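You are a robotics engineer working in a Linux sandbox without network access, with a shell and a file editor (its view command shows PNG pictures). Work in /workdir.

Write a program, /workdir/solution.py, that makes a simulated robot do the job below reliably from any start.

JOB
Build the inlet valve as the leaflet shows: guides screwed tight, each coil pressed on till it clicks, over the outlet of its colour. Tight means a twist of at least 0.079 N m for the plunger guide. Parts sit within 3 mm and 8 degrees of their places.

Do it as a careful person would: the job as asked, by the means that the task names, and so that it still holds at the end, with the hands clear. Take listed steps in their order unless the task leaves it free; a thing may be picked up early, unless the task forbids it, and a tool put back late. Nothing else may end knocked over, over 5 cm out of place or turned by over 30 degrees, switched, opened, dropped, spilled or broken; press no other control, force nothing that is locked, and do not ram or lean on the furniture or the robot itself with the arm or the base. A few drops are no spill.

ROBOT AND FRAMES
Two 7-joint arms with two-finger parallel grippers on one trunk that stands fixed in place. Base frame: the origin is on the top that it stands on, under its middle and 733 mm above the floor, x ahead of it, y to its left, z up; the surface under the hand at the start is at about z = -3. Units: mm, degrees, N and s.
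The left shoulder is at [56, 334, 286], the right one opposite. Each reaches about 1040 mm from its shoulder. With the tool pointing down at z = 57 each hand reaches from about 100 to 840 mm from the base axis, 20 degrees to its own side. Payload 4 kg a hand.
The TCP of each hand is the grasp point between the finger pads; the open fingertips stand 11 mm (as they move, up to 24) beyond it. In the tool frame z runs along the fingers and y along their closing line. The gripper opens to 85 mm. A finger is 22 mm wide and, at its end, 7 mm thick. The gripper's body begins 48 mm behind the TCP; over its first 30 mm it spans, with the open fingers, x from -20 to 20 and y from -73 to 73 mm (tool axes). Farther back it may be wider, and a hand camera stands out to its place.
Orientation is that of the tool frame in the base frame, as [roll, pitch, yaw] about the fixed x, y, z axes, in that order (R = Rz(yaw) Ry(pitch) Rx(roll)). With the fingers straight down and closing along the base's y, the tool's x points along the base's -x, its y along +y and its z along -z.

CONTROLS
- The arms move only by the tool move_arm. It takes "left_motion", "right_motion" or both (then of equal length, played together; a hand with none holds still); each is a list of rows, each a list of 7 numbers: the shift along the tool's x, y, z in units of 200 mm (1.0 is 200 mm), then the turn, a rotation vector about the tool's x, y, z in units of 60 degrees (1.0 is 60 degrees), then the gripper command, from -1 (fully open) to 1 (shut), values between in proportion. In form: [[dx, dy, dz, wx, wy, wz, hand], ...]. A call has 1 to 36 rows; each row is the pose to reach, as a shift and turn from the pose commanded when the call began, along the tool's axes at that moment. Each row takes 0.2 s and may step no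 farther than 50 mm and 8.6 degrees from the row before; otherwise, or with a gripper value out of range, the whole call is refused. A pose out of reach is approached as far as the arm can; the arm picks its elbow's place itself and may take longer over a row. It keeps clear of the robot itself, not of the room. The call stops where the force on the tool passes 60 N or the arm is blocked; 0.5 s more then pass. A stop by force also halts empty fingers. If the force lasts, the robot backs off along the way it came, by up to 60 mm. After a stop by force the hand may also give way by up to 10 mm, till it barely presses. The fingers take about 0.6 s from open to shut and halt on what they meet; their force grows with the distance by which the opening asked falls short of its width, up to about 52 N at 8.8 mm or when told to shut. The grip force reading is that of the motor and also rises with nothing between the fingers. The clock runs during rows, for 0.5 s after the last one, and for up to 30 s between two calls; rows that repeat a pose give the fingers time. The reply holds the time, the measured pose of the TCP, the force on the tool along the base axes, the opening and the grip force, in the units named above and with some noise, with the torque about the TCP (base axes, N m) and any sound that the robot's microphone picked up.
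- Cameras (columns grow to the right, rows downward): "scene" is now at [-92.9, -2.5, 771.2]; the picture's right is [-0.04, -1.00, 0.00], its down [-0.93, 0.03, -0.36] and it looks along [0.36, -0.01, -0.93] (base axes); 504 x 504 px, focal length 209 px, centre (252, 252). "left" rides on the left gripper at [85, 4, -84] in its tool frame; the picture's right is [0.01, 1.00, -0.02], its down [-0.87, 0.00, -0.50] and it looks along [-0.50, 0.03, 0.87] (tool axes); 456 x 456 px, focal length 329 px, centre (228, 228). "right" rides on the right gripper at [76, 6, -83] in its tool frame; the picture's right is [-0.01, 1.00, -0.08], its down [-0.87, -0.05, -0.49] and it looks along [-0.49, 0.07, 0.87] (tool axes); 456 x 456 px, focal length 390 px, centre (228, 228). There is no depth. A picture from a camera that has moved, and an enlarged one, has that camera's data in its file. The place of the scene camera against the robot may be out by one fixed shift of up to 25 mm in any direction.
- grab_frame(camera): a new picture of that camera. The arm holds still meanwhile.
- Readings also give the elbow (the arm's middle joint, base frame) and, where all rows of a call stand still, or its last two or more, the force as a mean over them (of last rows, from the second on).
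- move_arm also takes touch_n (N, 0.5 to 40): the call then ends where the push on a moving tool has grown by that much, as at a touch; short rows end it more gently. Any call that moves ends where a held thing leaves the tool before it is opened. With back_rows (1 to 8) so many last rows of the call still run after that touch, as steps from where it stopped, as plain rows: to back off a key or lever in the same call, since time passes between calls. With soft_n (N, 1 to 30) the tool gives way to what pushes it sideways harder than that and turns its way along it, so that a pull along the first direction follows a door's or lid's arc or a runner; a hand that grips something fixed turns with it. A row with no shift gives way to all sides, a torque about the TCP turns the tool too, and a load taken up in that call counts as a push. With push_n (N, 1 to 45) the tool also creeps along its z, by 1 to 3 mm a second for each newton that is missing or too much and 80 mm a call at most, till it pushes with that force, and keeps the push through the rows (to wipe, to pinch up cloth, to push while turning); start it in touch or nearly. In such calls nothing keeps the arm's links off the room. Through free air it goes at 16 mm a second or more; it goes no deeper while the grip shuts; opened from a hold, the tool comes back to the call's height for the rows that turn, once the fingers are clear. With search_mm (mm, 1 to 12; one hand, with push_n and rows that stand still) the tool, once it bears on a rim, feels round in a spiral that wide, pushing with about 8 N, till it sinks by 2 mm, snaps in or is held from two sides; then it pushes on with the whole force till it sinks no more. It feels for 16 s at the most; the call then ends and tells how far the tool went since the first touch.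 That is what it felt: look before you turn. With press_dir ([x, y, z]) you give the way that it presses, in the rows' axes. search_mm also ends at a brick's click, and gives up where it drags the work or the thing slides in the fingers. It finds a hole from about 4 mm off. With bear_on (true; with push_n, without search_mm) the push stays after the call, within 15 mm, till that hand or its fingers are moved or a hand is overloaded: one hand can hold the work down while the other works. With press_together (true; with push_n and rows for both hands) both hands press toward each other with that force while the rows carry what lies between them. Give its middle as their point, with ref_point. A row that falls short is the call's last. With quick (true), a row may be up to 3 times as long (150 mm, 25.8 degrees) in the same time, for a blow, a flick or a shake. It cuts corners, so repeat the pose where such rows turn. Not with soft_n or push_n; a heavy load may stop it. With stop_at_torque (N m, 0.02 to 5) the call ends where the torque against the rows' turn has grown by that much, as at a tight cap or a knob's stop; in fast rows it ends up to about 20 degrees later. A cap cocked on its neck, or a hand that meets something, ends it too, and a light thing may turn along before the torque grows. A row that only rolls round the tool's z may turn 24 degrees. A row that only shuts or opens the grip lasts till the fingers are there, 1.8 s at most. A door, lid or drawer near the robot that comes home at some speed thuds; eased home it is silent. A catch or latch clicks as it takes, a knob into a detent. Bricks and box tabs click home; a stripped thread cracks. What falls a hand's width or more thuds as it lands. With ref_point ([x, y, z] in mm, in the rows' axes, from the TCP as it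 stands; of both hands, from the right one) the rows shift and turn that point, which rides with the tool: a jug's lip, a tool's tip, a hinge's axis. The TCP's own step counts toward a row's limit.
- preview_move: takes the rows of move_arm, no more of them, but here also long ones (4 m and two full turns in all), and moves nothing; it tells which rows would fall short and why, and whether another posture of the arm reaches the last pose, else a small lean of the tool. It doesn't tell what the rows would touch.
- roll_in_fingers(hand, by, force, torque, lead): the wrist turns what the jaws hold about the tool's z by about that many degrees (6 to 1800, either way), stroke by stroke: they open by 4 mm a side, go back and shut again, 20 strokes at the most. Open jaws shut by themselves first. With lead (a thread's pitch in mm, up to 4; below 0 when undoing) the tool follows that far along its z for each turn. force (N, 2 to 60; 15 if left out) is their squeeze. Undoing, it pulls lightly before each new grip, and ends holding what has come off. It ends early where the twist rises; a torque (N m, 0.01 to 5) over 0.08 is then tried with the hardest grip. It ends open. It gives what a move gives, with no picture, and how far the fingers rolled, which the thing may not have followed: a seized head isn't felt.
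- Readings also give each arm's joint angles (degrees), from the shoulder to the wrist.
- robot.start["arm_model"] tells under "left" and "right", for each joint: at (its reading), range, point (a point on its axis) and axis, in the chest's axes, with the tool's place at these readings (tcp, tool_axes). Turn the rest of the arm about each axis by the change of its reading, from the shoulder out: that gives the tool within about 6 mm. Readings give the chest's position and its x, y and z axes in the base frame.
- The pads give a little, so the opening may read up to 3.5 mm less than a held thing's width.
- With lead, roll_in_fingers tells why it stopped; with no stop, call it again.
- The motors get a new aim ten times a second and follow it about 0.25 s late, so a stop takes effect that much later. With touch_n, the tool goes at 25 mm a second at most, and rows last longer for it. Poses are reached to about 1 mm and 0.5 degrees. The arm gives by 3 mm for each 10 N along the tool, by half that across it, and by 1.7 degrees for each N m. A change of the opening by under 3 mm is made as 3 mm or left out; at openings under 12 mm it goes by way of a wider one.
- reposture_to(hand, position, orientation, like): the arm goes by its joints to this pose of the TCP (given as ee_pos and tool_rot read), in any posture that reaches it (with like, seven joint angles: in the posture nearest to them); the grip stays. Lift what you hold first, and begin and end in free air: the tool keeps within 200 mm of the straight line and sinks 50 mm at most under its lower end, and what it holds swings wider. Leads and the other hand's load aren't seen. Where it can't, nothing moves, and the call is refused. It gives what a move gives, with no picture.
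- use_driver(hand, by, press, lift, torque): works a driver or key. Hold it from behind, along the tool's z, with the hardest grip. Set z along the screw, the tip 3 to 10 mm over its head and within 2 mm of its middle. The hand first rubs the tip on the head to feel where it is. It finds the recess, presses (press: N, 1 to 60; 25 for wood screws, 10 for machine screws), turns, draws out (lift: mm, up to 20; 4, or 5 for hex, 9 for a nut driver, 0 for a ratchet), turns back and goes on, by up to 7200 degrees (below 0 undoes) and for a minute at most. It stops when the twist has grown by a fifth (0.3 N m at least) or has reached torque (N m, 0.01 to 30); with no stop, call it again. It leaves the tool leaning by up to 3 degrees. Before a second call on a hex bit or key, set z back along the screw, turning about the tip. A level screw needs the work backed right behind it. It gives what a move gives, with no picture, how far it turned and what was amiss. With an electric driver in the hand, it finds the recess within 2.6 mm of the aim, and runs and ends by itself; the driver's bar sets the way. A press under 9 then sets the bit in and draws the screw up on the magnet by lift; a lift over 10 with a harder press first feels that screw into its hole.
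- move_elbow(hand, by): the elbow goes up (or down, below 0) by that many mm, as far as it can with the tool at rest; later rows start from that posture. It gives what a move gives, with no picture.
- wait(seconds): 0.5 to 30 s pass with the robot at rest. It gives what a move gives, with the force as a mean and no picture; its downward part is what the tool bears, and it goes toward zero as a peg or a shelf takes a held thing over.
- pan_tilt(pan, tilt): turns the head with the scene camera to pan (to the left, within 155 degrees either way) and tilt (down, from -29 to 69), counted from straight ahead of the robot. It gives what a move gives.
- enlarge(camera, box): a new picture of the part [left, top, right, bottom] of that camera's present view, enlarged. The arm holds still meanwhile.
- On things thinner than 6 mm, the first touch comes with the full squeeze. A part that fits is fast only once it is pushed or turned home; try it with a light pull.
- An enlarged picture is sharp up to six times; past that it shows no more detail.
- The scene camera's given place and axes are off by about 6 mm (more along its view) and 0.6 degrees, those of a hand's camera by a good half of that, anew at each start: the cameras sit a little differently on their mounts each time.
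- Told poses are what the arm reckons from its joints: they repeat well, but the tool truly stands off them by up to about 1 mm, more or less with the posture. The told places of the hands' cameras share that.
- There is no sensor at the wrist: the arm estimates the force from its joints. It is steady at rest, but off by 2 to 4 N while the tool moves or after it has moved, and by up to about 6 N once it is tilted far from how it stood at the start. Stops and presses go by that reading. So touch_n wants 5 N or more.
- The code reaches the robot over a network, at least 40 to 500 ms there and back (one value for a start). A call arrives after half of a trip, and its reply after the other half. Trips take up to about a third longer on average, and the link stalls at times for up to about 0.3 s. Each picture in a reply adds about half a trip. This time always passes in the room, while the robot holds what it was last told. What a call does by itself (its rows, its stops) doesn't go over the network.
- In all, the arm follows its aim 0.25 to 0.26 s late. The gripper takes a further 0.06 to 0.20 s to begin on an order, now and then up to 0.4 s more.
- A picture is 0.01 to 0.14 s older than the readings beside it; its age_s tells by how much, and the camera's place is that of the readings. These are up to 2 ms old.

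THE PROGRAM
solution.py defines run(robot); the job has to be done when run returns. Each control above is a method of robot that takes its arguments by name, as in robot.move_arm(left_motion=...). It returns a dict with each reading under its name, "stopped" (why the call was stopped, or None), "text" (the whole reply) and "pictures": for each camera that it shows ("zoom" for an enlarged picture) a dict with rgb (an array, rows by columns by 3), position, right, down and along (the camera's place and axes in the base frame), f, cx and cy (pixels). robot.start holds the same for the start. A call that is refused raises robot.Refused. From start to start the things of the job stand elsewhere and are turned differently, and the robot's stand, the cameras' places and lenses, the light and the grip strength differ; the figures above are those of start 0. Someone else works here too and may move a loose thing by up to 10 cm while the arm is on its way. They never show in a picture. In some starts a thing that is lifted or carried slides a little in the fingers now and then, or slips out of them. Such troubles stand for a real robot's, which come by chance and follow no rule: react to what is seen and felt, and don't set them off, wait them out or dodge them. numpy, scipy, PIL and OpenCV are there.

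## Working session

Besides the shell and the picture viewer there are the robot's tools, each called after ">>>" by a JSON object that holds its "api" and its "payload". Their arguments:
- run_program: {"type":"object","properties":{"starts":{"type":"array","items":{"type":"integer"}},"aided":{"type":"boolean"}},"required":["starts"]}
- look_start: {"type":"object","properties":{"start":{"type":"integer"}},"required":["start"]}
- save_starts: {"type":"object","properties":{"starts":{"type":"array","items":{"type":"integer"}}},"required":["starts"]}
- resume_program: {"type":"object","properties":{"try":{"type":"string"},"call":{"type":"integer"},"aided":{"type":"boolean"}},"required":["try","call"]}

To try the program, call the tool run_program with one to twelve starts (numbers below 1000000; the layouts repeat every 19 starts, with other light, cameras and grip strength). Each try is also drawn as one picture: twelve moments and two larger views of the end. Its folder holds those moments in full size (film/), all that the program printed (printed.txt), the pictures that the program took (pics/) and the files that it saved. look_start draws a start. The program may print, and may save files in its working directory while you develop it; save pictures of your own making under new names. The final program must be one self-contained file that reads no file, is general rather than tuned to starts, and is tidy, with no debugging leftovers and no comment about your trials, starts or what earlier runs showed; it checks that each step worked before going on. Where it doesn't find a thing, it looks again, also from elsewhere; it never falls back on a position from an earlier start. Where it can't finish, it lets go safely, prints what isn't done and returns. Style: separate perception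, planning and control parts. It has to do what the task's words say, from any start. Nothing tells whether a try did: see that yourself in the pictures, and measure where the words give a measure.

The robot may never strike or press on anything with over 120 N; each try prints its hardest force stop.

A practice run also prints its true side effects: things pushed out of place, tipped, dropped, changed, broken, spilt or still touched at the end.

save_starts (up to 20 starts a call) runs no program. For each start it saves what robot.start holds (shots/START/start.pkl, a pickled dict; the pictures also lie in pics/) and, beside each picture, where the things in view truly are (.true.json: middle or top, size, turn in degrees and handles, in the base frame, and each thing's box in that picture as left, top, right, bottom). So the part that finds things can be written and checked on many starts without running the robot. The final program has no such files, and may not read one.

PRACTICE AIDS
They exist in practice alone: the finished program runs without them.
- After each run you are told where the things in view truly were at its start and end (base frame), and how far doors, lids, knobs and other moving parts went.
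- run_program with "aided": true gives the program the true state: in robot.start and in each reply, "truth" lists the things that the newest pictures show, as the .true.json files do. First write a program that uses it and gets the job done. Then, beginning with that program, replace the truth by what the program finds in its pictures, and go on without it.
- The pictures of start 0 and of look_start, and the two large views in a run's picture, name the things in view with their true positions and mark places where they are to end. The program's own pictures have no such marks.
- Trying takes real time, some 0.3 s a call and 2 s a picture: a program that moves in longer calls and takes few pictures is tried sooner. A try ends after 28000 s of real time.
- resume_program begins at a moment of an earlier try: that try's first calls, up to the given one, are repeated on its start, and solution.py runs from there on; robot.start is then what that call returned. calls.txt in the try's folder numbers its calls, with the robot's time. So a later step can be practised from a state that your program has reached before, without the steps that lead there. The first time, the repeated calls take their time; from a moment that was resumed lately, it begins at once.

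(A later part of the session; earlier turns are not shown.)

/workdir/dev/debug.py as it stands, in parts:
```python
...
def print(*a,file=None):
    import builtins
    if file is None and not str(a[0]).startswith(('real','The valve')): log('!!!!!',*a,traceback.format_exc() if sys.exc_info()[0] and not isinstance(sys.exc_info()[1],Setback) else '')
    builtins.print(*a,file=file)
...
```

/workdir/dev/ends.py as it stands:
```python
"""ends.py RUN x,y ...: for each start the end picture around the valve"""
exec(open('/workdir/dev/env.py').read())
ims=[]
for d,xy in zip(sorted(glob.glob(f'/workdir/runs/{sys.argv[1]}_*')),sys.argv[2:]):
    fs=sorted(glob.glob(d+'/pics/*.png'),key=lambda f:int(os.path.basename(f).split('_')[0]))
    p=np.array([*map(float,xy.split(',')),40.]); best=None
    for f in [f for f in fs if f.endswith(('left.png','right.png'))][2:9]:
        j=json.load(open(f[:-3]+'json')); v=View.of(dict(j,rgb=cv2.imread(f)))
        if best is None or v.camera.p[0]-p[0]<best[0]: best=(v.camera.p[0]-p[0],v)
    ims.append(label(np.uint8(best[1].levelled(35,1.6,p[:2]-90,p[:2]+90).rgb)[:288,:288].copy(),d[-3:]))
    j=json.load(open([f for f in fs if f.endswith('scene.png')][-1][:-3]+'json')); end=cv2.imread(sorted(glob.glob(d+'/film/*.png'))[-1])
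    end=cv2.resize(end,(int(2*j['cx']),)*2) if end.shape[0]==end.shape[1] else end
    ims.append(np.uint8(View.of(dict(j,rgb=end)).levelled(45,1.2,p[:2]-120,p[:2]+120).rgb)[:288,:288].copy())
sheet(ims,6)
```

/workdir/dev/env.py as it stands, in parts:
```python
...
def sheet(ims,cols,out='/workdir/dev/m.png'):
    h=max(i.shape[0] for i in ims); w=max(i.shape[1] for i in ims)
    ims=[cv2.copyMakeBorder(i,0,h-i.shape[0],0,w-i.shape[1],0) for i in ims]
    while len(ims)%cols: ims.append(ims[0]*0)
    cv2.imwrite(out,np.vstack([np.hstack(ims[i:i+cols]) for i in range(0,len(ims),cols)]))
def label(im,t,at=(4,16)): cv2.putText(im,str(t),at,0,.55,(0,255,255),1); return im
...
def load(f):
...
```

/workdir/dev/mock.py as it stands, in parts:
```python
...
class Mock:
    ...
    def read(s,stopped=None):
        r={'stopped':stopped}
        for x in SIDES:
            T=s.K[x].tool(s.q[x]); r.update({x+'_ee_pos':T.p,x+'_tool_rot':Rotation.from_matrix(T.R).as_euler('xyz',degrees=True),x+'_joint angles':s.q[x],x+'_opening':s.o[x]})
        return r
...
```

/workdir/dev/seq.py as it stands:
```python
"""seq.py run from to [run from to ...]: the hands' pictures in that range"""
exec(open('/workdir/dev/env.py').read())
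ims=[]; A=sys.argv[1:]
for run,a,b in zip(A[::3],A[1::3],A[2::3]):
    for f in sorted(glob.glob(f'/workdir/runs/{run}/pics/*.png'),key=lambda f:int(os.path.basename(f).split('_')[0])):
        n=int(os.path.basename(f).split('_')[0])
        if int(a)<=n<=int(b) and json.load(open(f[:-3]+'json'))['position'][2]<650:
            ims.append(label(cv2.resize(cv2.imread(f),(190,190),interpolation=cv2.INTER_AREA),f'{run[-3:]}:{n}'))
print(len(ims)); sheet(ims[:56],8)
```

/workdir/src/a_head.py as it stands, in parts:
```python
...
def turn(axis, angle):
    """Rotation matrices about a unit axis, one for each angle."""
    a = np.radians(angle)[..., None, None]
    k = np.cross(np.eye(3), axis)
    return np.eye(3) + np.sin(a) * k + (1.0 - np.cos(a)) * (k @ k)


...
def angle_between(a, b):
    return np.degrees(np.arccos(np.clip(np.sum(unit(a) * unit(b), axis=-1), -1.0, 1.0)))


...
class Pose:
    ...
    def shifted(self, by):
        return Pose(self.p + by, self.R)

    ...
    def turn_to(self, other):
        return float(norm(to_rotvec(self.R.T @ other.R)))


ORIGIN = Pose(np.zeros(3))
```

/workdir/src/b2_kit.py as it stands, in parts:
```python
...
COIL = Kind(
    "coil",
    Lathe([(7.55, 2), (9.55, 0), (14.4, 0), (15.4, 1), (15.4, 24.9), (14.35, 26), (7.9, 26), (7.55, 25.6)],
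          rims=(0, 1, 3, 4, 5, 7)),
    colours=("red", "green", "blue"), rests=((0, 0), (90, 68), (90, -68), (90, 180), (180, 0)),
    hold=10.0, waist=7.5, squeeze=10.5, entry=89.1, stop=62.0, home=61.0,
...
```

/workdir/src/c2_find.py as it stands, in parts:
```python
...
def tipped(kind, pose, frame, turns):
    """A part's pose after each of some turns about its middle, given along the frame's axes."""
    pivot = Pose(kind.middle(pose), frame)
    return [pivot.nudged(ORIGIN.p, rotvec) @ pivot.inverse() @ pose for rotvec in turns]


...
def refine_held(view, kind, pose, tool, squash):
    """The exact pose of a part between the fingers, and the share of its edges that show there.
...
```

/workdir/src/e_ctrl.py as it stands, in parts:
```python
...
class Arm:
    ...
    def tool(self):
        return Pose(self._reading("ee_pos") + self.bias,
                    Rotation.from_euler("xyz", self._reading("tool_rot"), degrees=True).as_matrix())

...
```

>>> {"api": "run_program", "payload": {"starts": [237,244,245,246,247,248,249,250,251,252,253,254]}}

```text
start 237: the program ran to its end; ended at 1550 s after 646 calls; force stops 0; side effects: none; picture: runs/053_start237/film.png
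truly, at the start (base frame, mm): valve diaphragm middle [500.0, 214.0, 6.0], turned 141.0 degrees; steel plunger middle [254.0, 183.0, 16.0], turned -73.0 degrees; inlet sieve middle [208.0, -117.0, 9.0], turned -161.0 degrees; plunger guide middle [188.0, 56.0, 11.0], turned 108.0 degrees; red valve coil middle [231.0, -282.0, 12.0], turned -136.0 degrees; plunger guide middle [81.0, 69.0, 11.0], turned 121.0 degrees; blue valve coil middle [316.0, -115.0, 12.0], turned 112.0 degrees; plunger guide middle [137.0, -102.0, 11.0], turned 152.0 degrees; green valve coil middle [376.0, 104.0, 12.0], turned 40.0 degrees; inlet valve leaflet middle [583.0, -7.0, 132.0], turned -79.0 degrees
truly, at the end (base frame, mm): inlet sieve middle [337.0, 24.0, 56.0], turned -122.0 degrees; plunger guide middle [282.0, 13.0, 66.0], turned 118.0 degrees; red valve coil middle [275.0, 64.0, 74.0], turned -79.0 degrees; plunger guide middle [292.0, -39.0, 66.0], turned -139.0 degrees; blue valve coil middle [285.0, 13.0, 74.0], turned -79.0 degrees; plunger guide middle [272.0, 64.0, 66.0], turned 176.0 degrees; green valve coil middle [295.0, -38.0, 74.0], turned -79.0 degrees
The valve is built.

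start 244: the program ran to its end; ended at 1157 s after 581 calls; force stops 0; side effects: none; picture: runs/053_start244/film.png
truly, at the start (base frame, mm): valve diaphragm middle [273.0, 97.0, 3.0], turned 35.0 degrees; steel plunger middle [328.0, 308.0, 13.0], turned -86.0 degrees; valve diaphragm middle [397.0, 350.0, 3.0], turned -2.0 degrees; steel plunger middle [332.0, 263.0, 13.0], turned -86.0 degrees; valve diaphragm middle [466.0, -59.0, 3.0], turned 23.0 degrees; steel plunger middle [335.0, 218.0, 13.0], turned -86.0 degrees; inlet sieve middle [465.0, -8.0, 6.0], turned 169.0 degrees; plunger guide middle [470.0, 217.0, 8.0], turned 126.0 degrees; red valve coil middle [243.0, -143.0, 9.0], turned -142.0 degrees; plunger guide middle [370.0, 279.0, 8.0], turned 155.0 degrees; blue valve coil middle [532.0, -20.0, 9.0], turned 122.0 degrees; plunger guide middle [306.0, 155.0, 8.0], turned 166.0 degrees; green valve coil middle [114.0, -241.0, 9.0], turned -29.0 degrees; inlet valve leaflet middle [662.0, 93.0, 129.0], turned -83.0 degrees
truly, at the end (base frame, mm): inlet sieve middle [405.0, 33.0, 53.0], turned 158.0 degrees; plunger guide middle [346.0, 80.0, 62.0], turned 126.0 degrees; red valve coil middle [349.0, 80.0, 70.0], turned -86.0 degrees; plunger guide middle [350.0, 28.0, 62.0], turned -174.0 degrees; blue valve coil middle [353.0, 29.0, 70.0], turned -86.0 degrees; plunger guide middle [354.0, -23.0, 62.0], turned 95.0 degrees; green valve coil middle [357.0, -23.0, 70.0], turned -85.0 degrees
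The valve is built.

start 245: the program ran to its end; ended at 1222 s after 640 calls; force stops 0; side effects: none; picture: runs/053_start245/film.png
truly, at the start (base frame, mm): valve diaphragm middle [287.0, 485.0, 7.0], turned 175.0 degrees; valve diaphragm middle [394.0, 310.0, 7.0], turned -117.0 degrees; inlet sieve middle [389.0, -203.0, 10.0], turned 74.0 degrees; plunger guide middle [367.0, 63.0, 12.0], turned -112.0 degrees; red valve coil middle [160.0, -330.0, 13.0], turned -133.0 degrees; plunger guide middle [341.0, -99.0, 12.0], turned -92.0 degrees; blue valve coil middle [267.0, -144.0, 13.0], turned 174.0 degrees; plunger guide middle [40.0, 131.0, 12.0], turned -73.0 degrees; green valve coil middle [239.0, -84.0, 13.0], turned -114.0 degrees; inlet valve leaflet middle [562.0, 115.0, 132.0], turned -102.0 degrees
truly, at the end (base frame, mm): inlet sieve middle [321.0, 55.0, 57.0], turned 27.0 degrees; plunger guide middle [264.0, 5.0, 66.0], turned -91.0 degrees; red valve coil middle [269.0, 109.0, 74.0], turned -91.0 degrees; plunger guide middle [265.0, 57.0, 66.0], turned -134.0 degrees; blue valve coil middle [268.0, 57.0, 74.0], turned -92.0 degrees; plunger guide middle [266.0, 109.0, 66.0], turned -120.0 degrees; green valve coil middle [267.0, 5.0, 74.0], turned -91.0 degrees
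coil over the blue outlet: the coil is no longer where it was seen
The valve is built.

start 246: the program ran to its end; ended at 1300 s after 633 calls; force stops 0; side effects: none; picture: runs/053_start246/film.png
truly, at the start (base frame, mm): valve diaphragm middle [503.0, 238.0, -1.0], turned -30.0 degrees; valve diaphragm middle [424.0, -119.0, -1.0], turned 19.0 degrees; steel plunger middle [324.0, 184.0, 9.0], turned -82.0 degrees; inlet sieve middle [237.0, 95.0, 2.0], turned 94.0 degrees; plunger guide middle [201.0, 306.0, 4.0], turned 152.0 degrees; red valve coil middle [257.0, -132.0, 5.0], turned -174.0 degrees; plunger guide middle [321.0, 366.0, 4.0], turned -3.0 degrees; blue valve coil middle [222.0, -238.0, 5.0], turned -175.0 degrees; plunger guide middle [394.0, -185.0, 4.0], turned -47.0 degrees; green valve coil middle [156.0, -314.0, 5.0], turned 0.0 degrees; inlet valve leaflet middle [628.0, 18.0, 125.0], turned -99.0 degrees
truly, at the end (base frame, mm): inlet sieve middle [361.0, 8.0, 49.0], turned 88.0 degrees; plunger guide middle [305.0, 13.0, 58.0], turned 148.0 degrees; red valve coil middle [313.0, 64.0, 66.0], turned -96.0 degrees; plunger guide middle [300.0, -39.0, 58.0], turned 176.0 degrees; blue valve coil middle [308.0, 13.0, 66.0], turned -96.0 degrees; plunger guide middle [310.0, 65.0, 58.0], turned 148.0 degrees; green valve coil middle [303.0, -39.0, 66.0], turned -96.0 degrees
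The valve is built.

start 247: the program ran to its end; ended at 1332 s after 638 calls; force stops 0; side effects: none; picture: runs/053_start247/film.png
truly, at the start (base frame, mm): valve diaphragm middle [306.0, 3.0, 4.0], turned -71.0 degrees; steel plunger middle [391.0, 269.0, 14.0], turned -92.0 degrees; valve diaphragm middle [309.0, 77.0, 4.0], turned 160.0 degrees; steel plunger middle [390.0, 224.0, 14.0], turned -92.0 degrees; valve diaphragm middle [396.0, -134.0, 4.0], turned 44.0 degrees; steel plunger middle [389.0, 179.0, 14.0], turned -92.0 degrees; inlet sieve middle [184.0, -342.0, 7.0], turned -42.0 degrees; plunger guide middle [472.0, 163.0, 9.0], turned 116.0 degrees; red valve coil middle [206.0, -181.0, 10.0], turned -19.0 degrees; plunger guide middle [471.0, 398.0, 9.0], turned 136.0 degrees; blue valve coil middle [278.0, -85.0, 10.0], turned -53.0 degrees; plunger guide middle [548.0, 244.0, 9.0], turned 128.0 degrees; green valve coil middle [508.0, -16.0, 10.0], turned -87.0 degrees; inlet valve leaflet middle [688.0, -100.0, 129.0], turned -98.0 degrees
truly, at the end (base frame, mm): inlet sieve middle [439.0, -13.0, 54.0], turned 165.0 degrees; red valve coil middle [387.0, 41.0, 71.0], turned -92.0 degrees; plunger guide middle [383.0, -11.0, 63.0], turned -171.0 degrees; blue valve coil middle [386.0, -11.0, 71.0], turned -91.0 degrees; green valve coil middle [384.0, -63.0, 71.0], turned -92.0 degrees
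sieve in the inlet: the sieve slipped out of the fingers
The valve is built.

start 248: the program ran to its end; ended at 1309 s after 695 calls; force stops 0; side effects: none; picture: runs/053_start248/film.png
truly, at the start (base frame, mm): steel plunger middle [263.0, 233.0, 15.0], turned -88.0 degrees; valve diaphragm middle [362.0, 128.0, 5.0], turned 53.0 degrees; steel plunger middle [264.0, 188.0, 15.0], turned -88.0 degrees; valve diaphragm middle [330.0, 287.0, 5.0], turned -123.0 degrees; steel plunger middle [266.0, 143.0, 15.0], turned -88.0 degrees; plunger guide middle [367.0, 19.0, 10.0], turned -83.0 degrees; red valve coil middle [340.0, -176.0, 11.0], turned -174.0 degrees; plunger guide middle [118.0, 253.0, 10.0], turned 45.0 degrees; blue valve coil middle [248.0, -184.0, 11.0], turned -168.0 degrees; plunger guide middle [491.0, 245.0, 10.0], turned 25.0 degrees; green valve coil middle [307.0, -239.0, 11.0], turned -47.0 degrees; inlet valve leaflet middle [581.0, -86.0, 131.0], turned -88.0 degrees
truly, at the end (base frame, mm): inlet sieve middle [329.0, -45.0, 55.0], turned 1.0 degrees; red valve coil middle [274.0, 6.0, 72.0], turned -88.0 degrees; plunger guide middle [273.0, -46.0, 64.0], turned 139.0 degrees; blue valve coil middle [276.0, -46.0, 72.0], turned -88.0 degrees; green valve coil middle [278.0, -98.0, 72.0], turned -88.0 degrees
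The valve is built.

start 249: the program ran to its end; ended at 1101 s after 619 calls; force stops 0; side effects: none; picture: runs/053_start249/film.png
truly, at the start (base frame, mm): valve diaphragm middle [386.0, 343.0, 1.0], turned 90.0 degrees; steel plunger middle [351.0, 245.0, 11.0], turned -99.0 degrees; valve diaphragm middle [366.0, 74.0, 1.0], turned 6.0 degrees; steel plunger middle [345.0, 200.0, 11.0], turned -99.0 degrees; steel plunger middle [337.0, 137.0, 11.0], turned -95.0 degrees; inlet sieve middle [369.0, -233.0, 4.0], turned -164.0 degrees; plunger guide middle [474.0, 174.0, 5.0], turned 146.0 degrees; red valve coil middle [71.0, -74.0, 7.0], turned 46.0 degrees; plunger guide middle [591.0, 180.0, 5.0], turned 153.0 degrees; blue valve coil middle [177.0, -234.0, 7.0], turned -17.0 degrees; plunger guide middle [413.0, -127.0, 5.0], turned -60.0 degrees; green valve coil middle [268.0, -328.0, 7.0], turned -158.0 degrees; inlet valve leaflet middle [620.0, -139.0, 126.0], turned -98.0 degrees
truly, at the end (base frame, mm): inlet sieve middle [364.0, -41.0, 51.0], turned 172.0 degrees; plunger guide middle [301.0, -83.0, 60.0], turned 155.0 degrees; red valve coil middle [320.0, 19.0, 68.0], turned -99.0 degrees; plunger guide middle [309.0, -32.0, 60.0], turned 130.0 degrees; blue valve coil middle [312.0, -32.0, 68.0], turned -99.0 degrees; plunger guide middle [317.0, 19.0, 60.0], turned 174.0 degrees; green valve coil middle [304.0, -84.0, 68.0], turned -99.0 degrees
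diaphragm over the blue outlet: the grip on the diaphragm failed
coil over the red outlet: the coil slipped out of the fingers
The valve is built.

start 250: the program ran to its end; ended at 1239 s after 589 calls; force stops 0; side effects: none; picture: runs/053_start250/film.png
truly, at the start (base frame, mm): steel plunger middle [393.0, 130.0, 13.0], turned -136.0 degrees; valve diaphragm middle [521.0, 167.0, 3.0], turned -8.0 degrees; steel plunger middle [361.0, 99.0, 13.0], turned -136.0 degrees; inlet sieve middle [436.0, 196.0, 6.0], turned 125.0 degrees; plunger guide middle [325.0, -65.0, 8.0], turned 66.0 degrees; red valve coil middle [-97.0, -36.0, 9.0], turned 67.0 degrees; plunger guide middle [406.0, -37.0, 8.0], turned -110.0 degrees; blue valve coil middle [63.0, -224.0, 9.0], turned 90.0 degrees; plunger guide middle [134.0, 13.0, 8.0], turned -156.0 degrees; green valve coil middle [196.0, -237.0, 9.0], turned 52.0 degrees; inlet valve leaflet middle [355.0, -355.0, 128.0], turned -134.0 degrees
truly, at the end (base frame, mm): inlet sieve middle [231.0, -105.0, 53.0], turned 109.0 degrees; plunger guide middle [154.0, -101.0, 62.0], turned -105.0 degrees; red valve coil middle [231.0, -31.0, 70.0], turned -136.0 degrees; plunger guide middle [229.0, -28.0, 62.0], turned -118.0 degrees; blue valve coil middle [194.0, -67.0, 70.0], turned -136.0 degrees; plunger guide middle [192.0, -65.0, 62.0], turned 153.0 degrees; green valve coil middle [157.0, -103.0, 70.0], turned -136.0 degrees
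The valve is built.

start 251: the program ran to its end; ended at 1325 s after 661 calls; force stops 0; side effects: none; picture: runs/053_start251/film.png
truly, at the start (base frame, mm): inlet sieve middle [209.0, 184.0, 8.0], turned 140.0 degrees; plunger guide middle [364.0, 245.0, 10.0], turned -93.0 degrees; red valve coil middle [453.0, -69.0, 11.0], turned 4.0 degrees; plunger guide middle [316.0, 335.0, 10.0], turned 42.0 degrees; blue valve coil middle [347.0, -224.0, 11.0], turned 76.0 degrees; plunger guide middle [317.0, -118.0, 10.0], turned -114.0 degrees; green valve coil middle [207.0, -316.0, 11.0], turned -138.0 degrees; inlet valve leaflet middle [570.0, 102.0, 131.0], turned -81.0 degrees
truly, at the end (base frame, mm): inlet sieve middle [324.0, 68.0, 55.0], turned 118.0 degrees; plunger guide middle [261.0, 113.0, 64.0], turned -125.0 degrees; red valve coil middle [264.0, 113.0, 72.0], turned -82.0 degrees; plunger guide middle [275.0, 10.0, 64.0], turned -96.0 degrees; blue valve coil middle [271.0, 61.0, 72.0], turned -83.0 degrees; plunger guide middle [268.0, 61.0, 64.0], turned -111.0 degrees; green valve coil middle [278.0, 10.0, 72.0], turned -83.0 degrees
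The valve is built.

start 252: the program ran to its end; ended at 1463 s after 664 calls; force stops 0; side effects: none; picture: runs/053_start252/film.png
truly, at the start (base frame, mm): valve diaphragm middle [309.0, 206.0, -2.0], turned 145.0 degrees; steel plunger middle [403.0, 332.0, 8.0], turned -95.0 degrees; valve diaphragm middle [539.0, 216.0, -2.0], turned -175.0 degrees; steel plunger middle [400.0, 287.0, 8.0], turned -95.0 degrees; valve diaphragm middle [246.0, 316.0, -2.0], turned -170.0 degrees; steel plunger middle [396.0, 242.0, 8.0], turned -95.0 degrees; inlet sieve middle [334.0, -267.0, 1.0], turned -176.0 degrees; plunger guide middle [139.0, 98.0, 3.0], turned -126.0 degrees; red valve coil middle [517.0, -56.0, 4.0], turned -21.0 degrees; plunger guide middle [527.0, 49.0, 3.0], turned 131.0 degrees; blue valve coil middle [434.0, -279.0, 4.0], turned 105.0 degrees; plunger guide middle [470.0, 208.0, 3.0], turned -97.0 degrees; green valve coil middle [519.0, -140.0, 4.0], turned -42.0 degrees; inlet valve leaflet middle [703.0, 58.0, 124.0], turned -89.0 degrees
truly, at the end (base frame, mm): inlet sieve middle [437.0, 49.0, 48.0], turned 164.0 degrees; plunger guide middle [381.0, 53.0, 57.0], turned 115.0 degrees; red valve coil middle [388.0, 105.0, 65.0], turned -94.0 degrees; blue valve coil middle [384.0, 53.0, 65.0], turned -94.0 degrees; plunger guide middle [377.0, 1.0, 57.0], turned 115.0 degrees; green valve coil middle [380.0, 1.0, 65.0], turned -97.0 degrees
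coil over the blue outlet: the part does not sit as it should
coil over the green outlet: the coil slipped out of the fingers
coil over the green outlet: the right hand was stopped: stopped in row 1 (right hand): the held thing left the tool; the commanded pose is now the measured one
The valve is built.

start 253: the program ran to its end; ended at 1185 s after 616 calls; force stops 0; side effects: none; picture: runs/053_start253/film.png
truly, at the start (base frame, mm): inlet sieve middle [233.0, -101.0, 8.0], turned 41.0 degrees; plunger guide middle [85.0, 57.0, 9.0], turned -158.0 degrees; red valve coil middle [156.0, -230.0, 11.0], turned -64.0 degrees; plunger guide middle [164.0, 278.0, 9.0], turned -120.0 degrees; blue valve coil middle [192.0, 172.0, 11.0], turned -127.0 degrees; plunger guide middle [78.0, 179.0, 9.0], turned -158.0 degrees; green valve coil middle [307.0, -162.0, 11.0], turned 24.0 degrees; inlet valve leaflet middle [468.0, 40.0, 130.0], turned -81.0 degrees
truly, at the end (base frame, mm): inlet sieve middle [240.0, 27.0, 55.0], turned 69.0 degrees; plunger guide middle [197.0, -36.0, 64.0], turned 133.0 degrees; red valve coil middle [176.0, 66.0, 72.0], turned -78.0 degrees; plunger guide middle [185.0, 14.0, 64.0], turned -119.0 degrees; blue valve coil middle [188.0, 15.0, 72.0], turned -77.0 degrees; plunger guide middle [173.0, 65.0, 64.0], turned -148.0 degrees; green valve coil middle [200.0, -36.0, 72.0], turned -77.0 degrees
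coil over the green outlet: the coil is no longer where it was seen
The valve is built.

start 254: the program ran to its end; ended at 1159 s after 557 calls; force stops 0; side effects: none; picture: runs/053_start254/film.png
truly, at the start (base frame, mm): steel plunger middle [303.0, 304.0, 8.0], turned -101.0 degrees; valve diaphragm middle [357.0, 167.0, -2.0], turned -75.0 degrees; steel plunger middle [294.0, 260.0, 8.0], turned -101.0 degrees; valve diaphragm middle [358.0, 1.0, -2.0], turned 68.0 degrees; steel plunger middle [285.0, 216.0, 8.0], turned -101.0 degrees; inlet sieve middle [219.0, -232.0, 1.0], turned 150.0 degrees; plunger guide middle [400.0, 250.0, 3.0], turned 41.0 degrees; red valve coil middle [327.0, -263.0, 4.0], turned -84.0 degrees; plunger guide middle [219.0, 235.0, 3.0], turned 59.0 degrees; blue valve coil middle [191.0, 285.0, 4.0], turned -138.0 degrees; plunger guide middle [374.0, -66.0, 3.0], turned -173.0 degrees; green valve coil middle [281.0, -123.0, 4.0], turned -144.0 degrees; inlet valve leaflet middle [558.0, 48.0, 123.0], turned -101.0 degrees
truly, at the end (base frame, mm): inlet sieve middle [302.0, 18.0, 48.0], turned -146.0 degrees; plunger guide middle [237.0, -21.0, 57.0], turned -177.0 degrees; red valve coil middle [260.0, 80.0, 65.0], turned -102.0 degrees; plunger guide middle [257.0, 81.0, 57.0], turned -127.0 degrees; blue valve coil middle [250.0, 29.0, 65.0], turned -102.0 degrees; plunger guide middle [247.0, 30.0, 57.0], turned -127.0 degrees; green valve coil middle [240.0, -22.0, 65.0], turned -101.0 degrees
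The valve is built.
```

```bash
cd /workdir && python3 dev/ends.py 053 282,13 350,28 265,57 305,13 383,-11 273,-46 309,-32 192,-65 268,61 381,53 185,14 247,30 && cp dev/m.png dev/ends053.png; ls runs/053_start252/pics/*.png | sed 's/.*\///' | sort -n | tail -1; python3 dev/seq.py 053_start252 560 900; tail -215 runs/053_start252/calls.txt | awk '{printf "%s %s %s|", $1,int($2),substr($4,1,3)}'
```

```text
718_zoom.png
23
450 1012 mov|451 1014 mov|452 1017 mov|453 1019 mov|454 1021 mov|455 1022 mov|456 1024 mov|457 1025 mov|458 1026 enl|459 1030 pre|460 1033 mov|461 1034 mov|462 1034 gra|463 1037 enl|464 1041 pre|465 1042 mov|466 1044 mov|467 1045 mov|468 1045 enl|469 1052 mov|470 1054 mov|471 1056 mov|472 1057 mov|473 1059 mov|474 1059 pre|475 1064 mov|476 1065 mov|477 1066 enl|478 1076 rep|479 1081 rep|480 1081 pre|481 1082 mov|482 1084 mov|483 1084 enl|484 1088 mov|485 1091 rep|486 1094 rep|487 1096 mov|488 1109 rep|489 1109 pre|490 1110 mov|491 1111 mov|492 1112 enl|493 1113 pre|494 1118 mov|495 1118 enl|496 1122 mov|497 1123 mov|498 1126 rep|499 1129 rep|500 1129 gra|501 1131 mov|502 1133 mov|503 1141 mov|504 1142 mov|505 1144 mov|506 1144 pre|507 1147 mov|508 1148 mov|509 1150 mov|510 1153 mov|511 1155 mov|512 1157 mov|513 1158 mov|514 1160 mov|515 1161 mov|516 1162 enl|517 1166 pre|518 1169 mov|519 1171 mov|520 1171 gra|521 1172 enl|522 1177 pre|523 1178 mov|524 1180 mov|525 1181 mov|526 1181 enl|527 1188 mov|528 1190 mov|529 1191 mov|530 1193 mov|531 1194 mov|532 1209 rep|533 1209 pre|534 1210 mov|535 1211 mov|536 1212 enl|537 1212 gra|538 1214 mov|539 1216 mov|540 1224 mov|541 1225 mov|542 1227 mov|543 1227 pre|544 1228 mov|545 1230 mov|546 1232 mov|547 1235 mov|548 1237 mov|549 1239 mov|550 1240 mov|551 1242 mov|552 1243 mov|553 1243 enl|554 1248 pre|555 1252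 mov|556 1254 mov|557 1254 gra|558 1255 enl|559 1260 pre|560 1261 mov|561 1263 mov|562 1264 mov|563 1264 enl|564 1271 mov|565 1273 mov|566 1274 mov|567 1276 mov|568 1277 mov|569 1279 mov|570 1280 mov|571 1285 rep|572 1289 rep|573 1289 gra|574 1290 enl|575 1290 enl|576 1291 enl|577 1291 enl|578 1292 enl|579 1292 enl|580 1293 enl|581 1293 enl|582 1294 enl|583 1294 enl|584 1295 enl|585 1296 enl|586 1303 rep|587 1308 rep|588 1308 pre|589 1310 mov|590 1311 mov|591 1312 gra|592 1313 enl|593 1317 pre|594 1318 mov|595 1320 mov|596 1321 mov|597 1321 enl|598 1328 mov|599 1330 mov|600 1331 mov|601 1333 mov|602 1335 mov|603 1335 pre|604 1337 mov|605 1339 mov|606 1339 enl|607 1348 rep|608 1351 rep|609 1351 pre|610 1352 mov|611 1353 enl|612 1356 mov|613 1359 rep|614 1363 rep|615 1363 gra|616 1365 mov|617 1367 mov|618 1374 mov|619 1376 mov|620 1378 mov|621 1378 pre|622 1380 mov|623 1381 mov|624 1383 mov|625 1386 mov|626 1387 mov|627 1388 mov|628 1390 mov|629 1390 enl|630 1395 mov|631 1400 rep|632 1404 rep|633 1408 rep|634 1410 rep|635 1413 rep|636 1416 rep|637 1417 pre|638 1418 mov|639 1418 gra|640 1419 enl|641 1420 pre|642 1421 mov|643 1422 mov|644 1424 mov|645 1424 enl|646 1427 mov|647 1429 mov|648 1431 mov|649 1432 mov|650 1434 mov|651 1434 pre|652 1438 mov|653 1440 mov|654 1440 enl|655 1441 gra|656 1443 mov|657 1444 mov|658 1449 mov|659 1450 mov|660 1452 mov|661 1452 enl|662 1454 mov|663 1459 rep|664 1462 rep|
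```

View /workdir/dev/ends053.png

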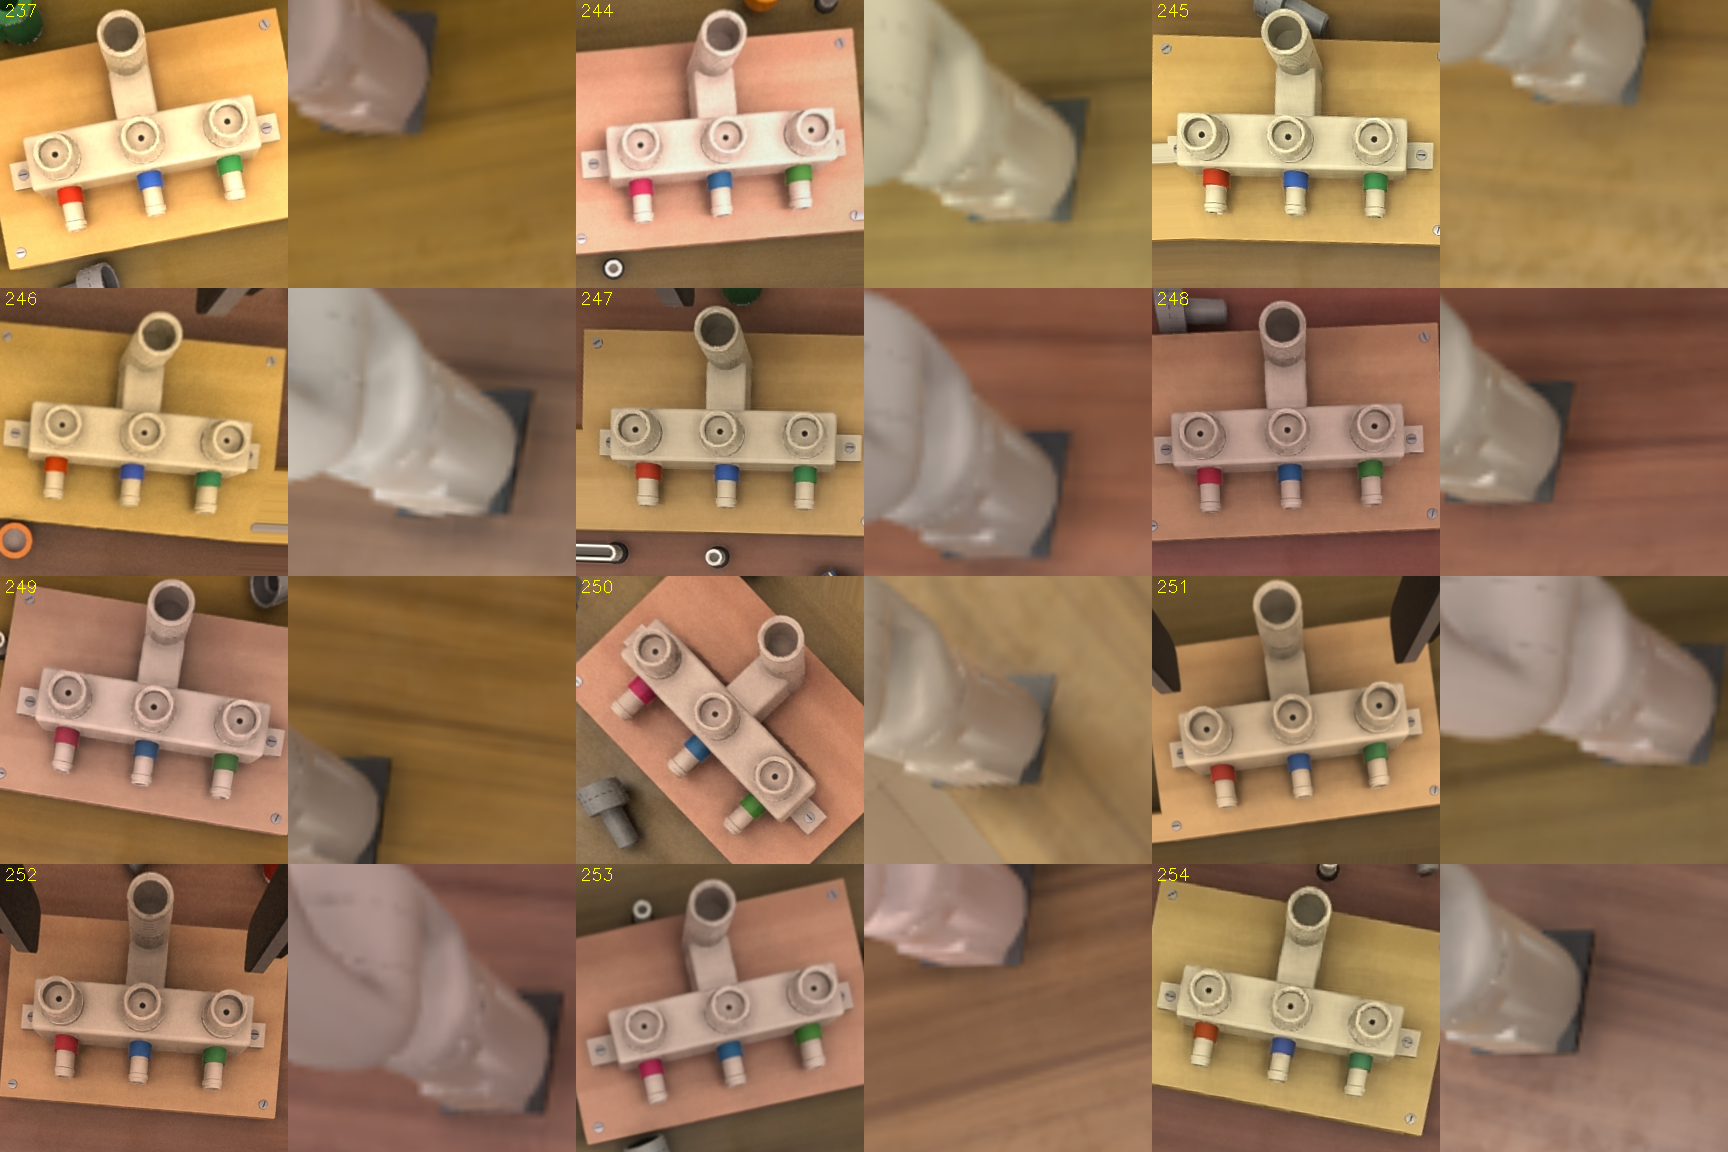

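View /workdir/dev/m.png

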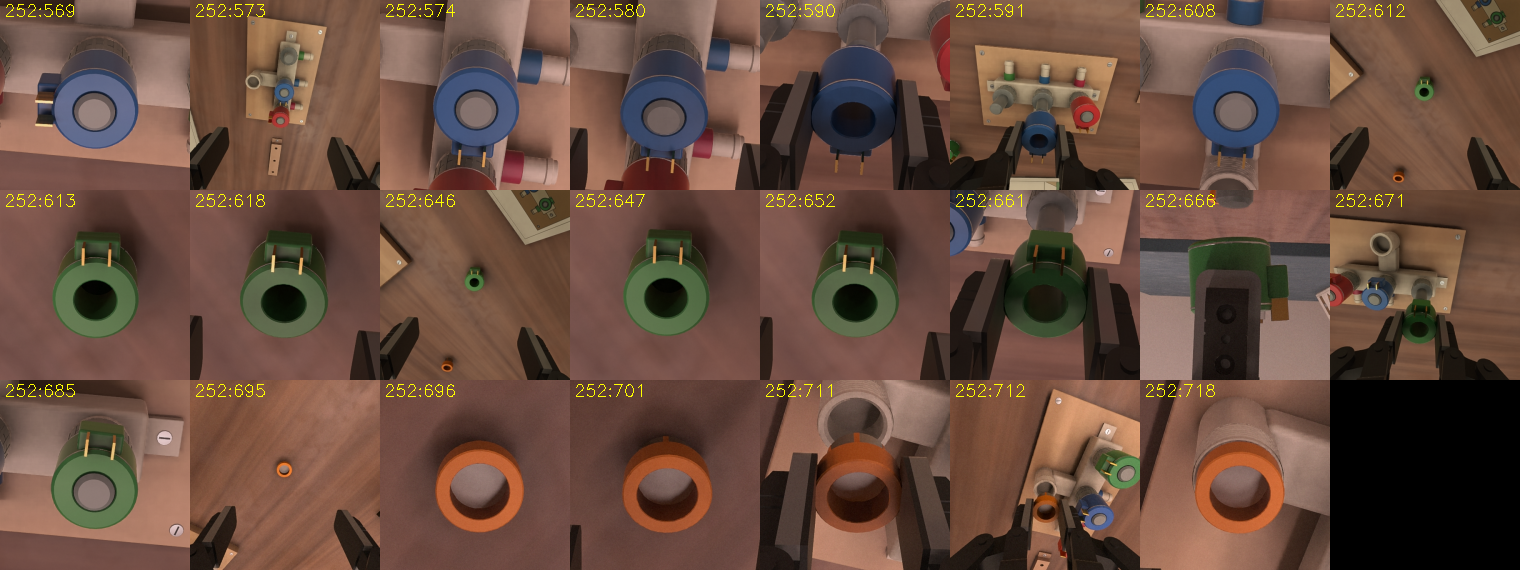

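```bash
cd /workdir && python3 - <<'EOF'
exec(open('/workdir/dev/env.py').read())
ims=[]
for f in sorted(glob.glob('/workdir/runs/053_start252/pics/*.png'),key=lambda f:int(os.path.basename(f).split('_')[0])):
    n=int(os.path.basename(f).split('_')[0])
    if (505<=n<=560 or n in (701,711,718)) and json.load(open(f[:-3]+'json'))['position'][2]<650:
        ims.append(label(cv2.resize(np.uint8(255*(cv2.imread(f)/255)**0.7),(300,300),interpolation=cv2.INTER_AREA),n))
print(len(ims)); sheet(ims,4)
EOF
```

```text
12
```

View /workdir/dev/m.png

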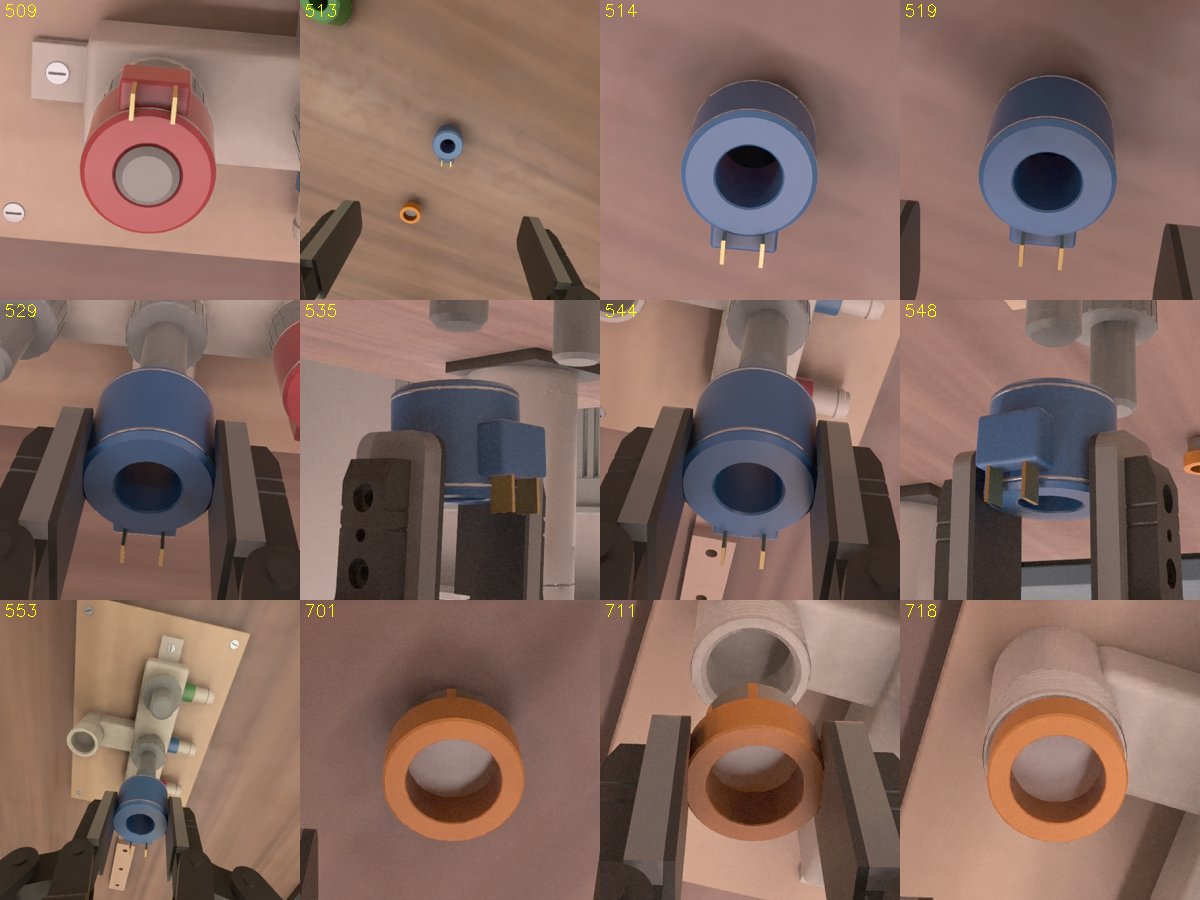

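```bash
cd /workdir && ls runs/047_start210 | sed 's/[0-9]\+//g' | sort | uniq -c; cat dev/t_sq.py | head -30; grep -n "refine_held" dev/*.py | head; sed -n '/^class Box/,/^class Rod/p' src/b_shapes.py | head -50
```

```text
      1 calls.txt
     40 d_find.jpg
     40 d_find.pkl
      2 d_free.pkl
     20 d_held.pkl
     14 d_last.pkl
     14 d_near.pkl
     18 d_rest.pkl
     14 d_seat.pkl
      3 d_sock.pkl
      3 d_two.pkl
      1 film
      1 film.png
      1 log.txt
      1 pics
      1 printed.txt
      1 solution.py
      1 touch_left.pkl
      1 touch_right.pkl
exec(open('/workdir/dev/env.py').read())
ims=[]
for f in sorted(glob.glob('/workdir/runs/05*/d*_two.pkl')+glob.glob('/workdir/runs/04*/d*_two.pkl')):
    d=load(f)
    if d['items'][0][0] is not DIAPHRAGM.model: continue
    n=int(os.path.basename(f)[1:4]); h=glob.glob(os.path.dirname(f)+'/d%03d_held.pkl'%(n-1))
    if not h: continue
    h=load(h[0]); sq=h['squash']*h['tool'].R[:,1] if np.ndim(h['squash'])==0 else h['squash']
    T=[t for t in (d['truth'] or [])+(h['truth'] or []) if 'diaph' in t['name']]
    if not T: continue
    g=d['guess']; t=min(T,key=lambda t:norm(np.array(t['centre'])-g.p))
    def e(p): return '%4.1f/%3.0f'%(norm(DIAPHRAGM.middle(p)-t['centre']),angle_between(p.axis,Z)-t['tilt'])
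    a,sa=refine_by_two(*d['views'],DIAPHRAGM,g); b,sb=refine_by_two(*d['views'],DIAPHRAGM,g,sq)
    print(f[14:-8],'sq %.2f'%norm(sq),'first',e(g),'| plain %.2f'%sa,e(a),'| squashed %.2f'%sb,e(b),flush=True)
    ims.append(label(cv2.resize(draw(d['views'][1],[(DIAPHRAGM.model,squashed(b,sq))]),(240,240)),'%s %.2f'%(f[23:-8],sb)))
sheet(ims,6)
last=None
for f in sorted(glob.glob('/workdir/runs/050_start226/d*.pkl')):
    for t in pickle.load(open(f,'rb')).get('truth') or []:
        if 'leaflet' in t['name'] and (t['centre'],t['yaw'])!=last: last=(t['centre'],t['yaw']); print(f[-14:],last)
dev/debug.py:71:_wrap(None,'refine_held',lambda r,view,kind,pose,tool,sq:_fit('held',r,[view],kind,pose,tool.R,tool=(tool.p,tool.R),squash=sq))
dev/t_way2.py:11:    p,s=refine_held(v,COIL,d['guess'],d['tool'],0) if m[1]=='held' else refine_resting(v,COIL,d['guess'],dict(rest=5,last=1.5,seat=2)[m[1]])
class Box:
    """A block between two corners; it has edges unless it is `plain`."""

    def __init__(self, low, high, plain=False):
        self.low, self.high = np.minimum(low, high).astype(float), np.maximum(low, high).astype(float)
        self.corners = np.where(np.indices((2, 2, 2)).reshape(3, 8).T, self.high, self.low)
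        self.plain = plain

    def crossing(self, points, eye):
        """How far from each point its line to the eye enters and leaves the block."""
        toward = unit(eye - points) + 1e-9
        ends = (self.low + 0.15 - points) / toward, (self.high - 0.15 - points) / toward
        enter, leave = np.minimum(*ends).T, np.maximum(*ends).T
        return reduce(np.maximum, enter, 0.5), reduce(np.minimum, leave, norm(eye - points))

    def hides(self, points, eye):
        return np.less(*self.crossing(points, eye))

    def distance(self, points):
        return corner_distance(*(np.maximum(self.low[i] - points[..., i], points[..., i] - self.high[i])
                                 for i in range(3)))

    def moved(self, by):
        return Box(self.low + by, self.high + by, self.plain)

    def hulls(self):
        return [self.corners]

    def edges(self, eye, spacing):
        for i, bit in product(range(0 if self.plain else 8), (1, 2, 4)):
            if not i & bit and norm(self.corners[i + bit] - self.corners[i]) > 2.0:
                yield segment(self.corners[i], self.corners[i + bit], spacing)

    def surface(self, spacing):
        counts = np.ceil((self.high - self.low) / spacing).astype(int)
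        grid = np.indices(counts + 1).reshape(3, -1).T / counts
        return self.low + (self.high - self.low) * grid[np.any(grid % 1 == 0, axis=1)]


class Rod:
```

```bash
cd /workdir && cat > dev/t_spin.py <<'EOF'
exec(open('/workdir/dev/env.py').read())
part=int(sys.argv[1]); rng=np.random.default_rng(part); C=Counter()
fs=[f for f in sorted(glob.glob('/workdir/runs/04[0-9]*/d*_held.pkl')) if pickle.load(open(f,'rb'))['items'][0][0]=='coil']
fs=fs[::max(1,len(fs)//28)][part::2]
for f in fs:
    d=load(f); v,tool=d['views'][0],d['tool']; ref=d['items'][0][1]; out=[]
    for k in range(7):
        if k<5:
            g,=tipped(COIL,ref,tool.R,[rng.uniform(-12,12)*Y]); g=g.shifted(tool.R@(rng.uniform(-3,3),0,rng.uniform(-6,2)))
        elif k==5: g=ref@Pose(ORIGIN.p,turn(Z,180))
        else: g,=tipped(COIL,ref,ref.R,[180*X])
        p,s=refine_held(v,COIL,g,tool,ORIGIN.p); e=p.turn_to(ref); out.append('%3.0f/%.2f'%(e,s))
        C[('slid','spun','flip')[max(0,k-4)],bool(e>20)]+=1
    if any(float(o.split('/')[0])>20 for o in out): print(f[14:-9],'grip tilt %3.0f'%angle_between(ref.axis,-tool.axis),*out,flush=True)
print(sorted(C.items()))
EOF
time (echo 0 1 | OMP_NUM_THREADS=1 timeout 570 xargs -n1 -P2 python3 dev/t_spin.py)
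```

```text
040_start99/d141 grip tilt   2   2/0.38   1/0.58   1/0.54 106/0.42  71/0.43   0/0.59 180/0.41
047_start214/d079 grip tilt   1   1/0.59   2/0.59  82/0.44   5/0.52  82/0.42   0/0.61   0/0.61
[(('flip', False), 7), (('flip', True), 1), (('slid', False), 38), (('slid', True), 2), (('spun', False), 8)]
[(('flip', False), 9), (('slid', False), 43), (('slid', True), 2), (('spun', False), 9)]
real	2m50.081s
user	5m22.547s
sys	0m0.189s
```

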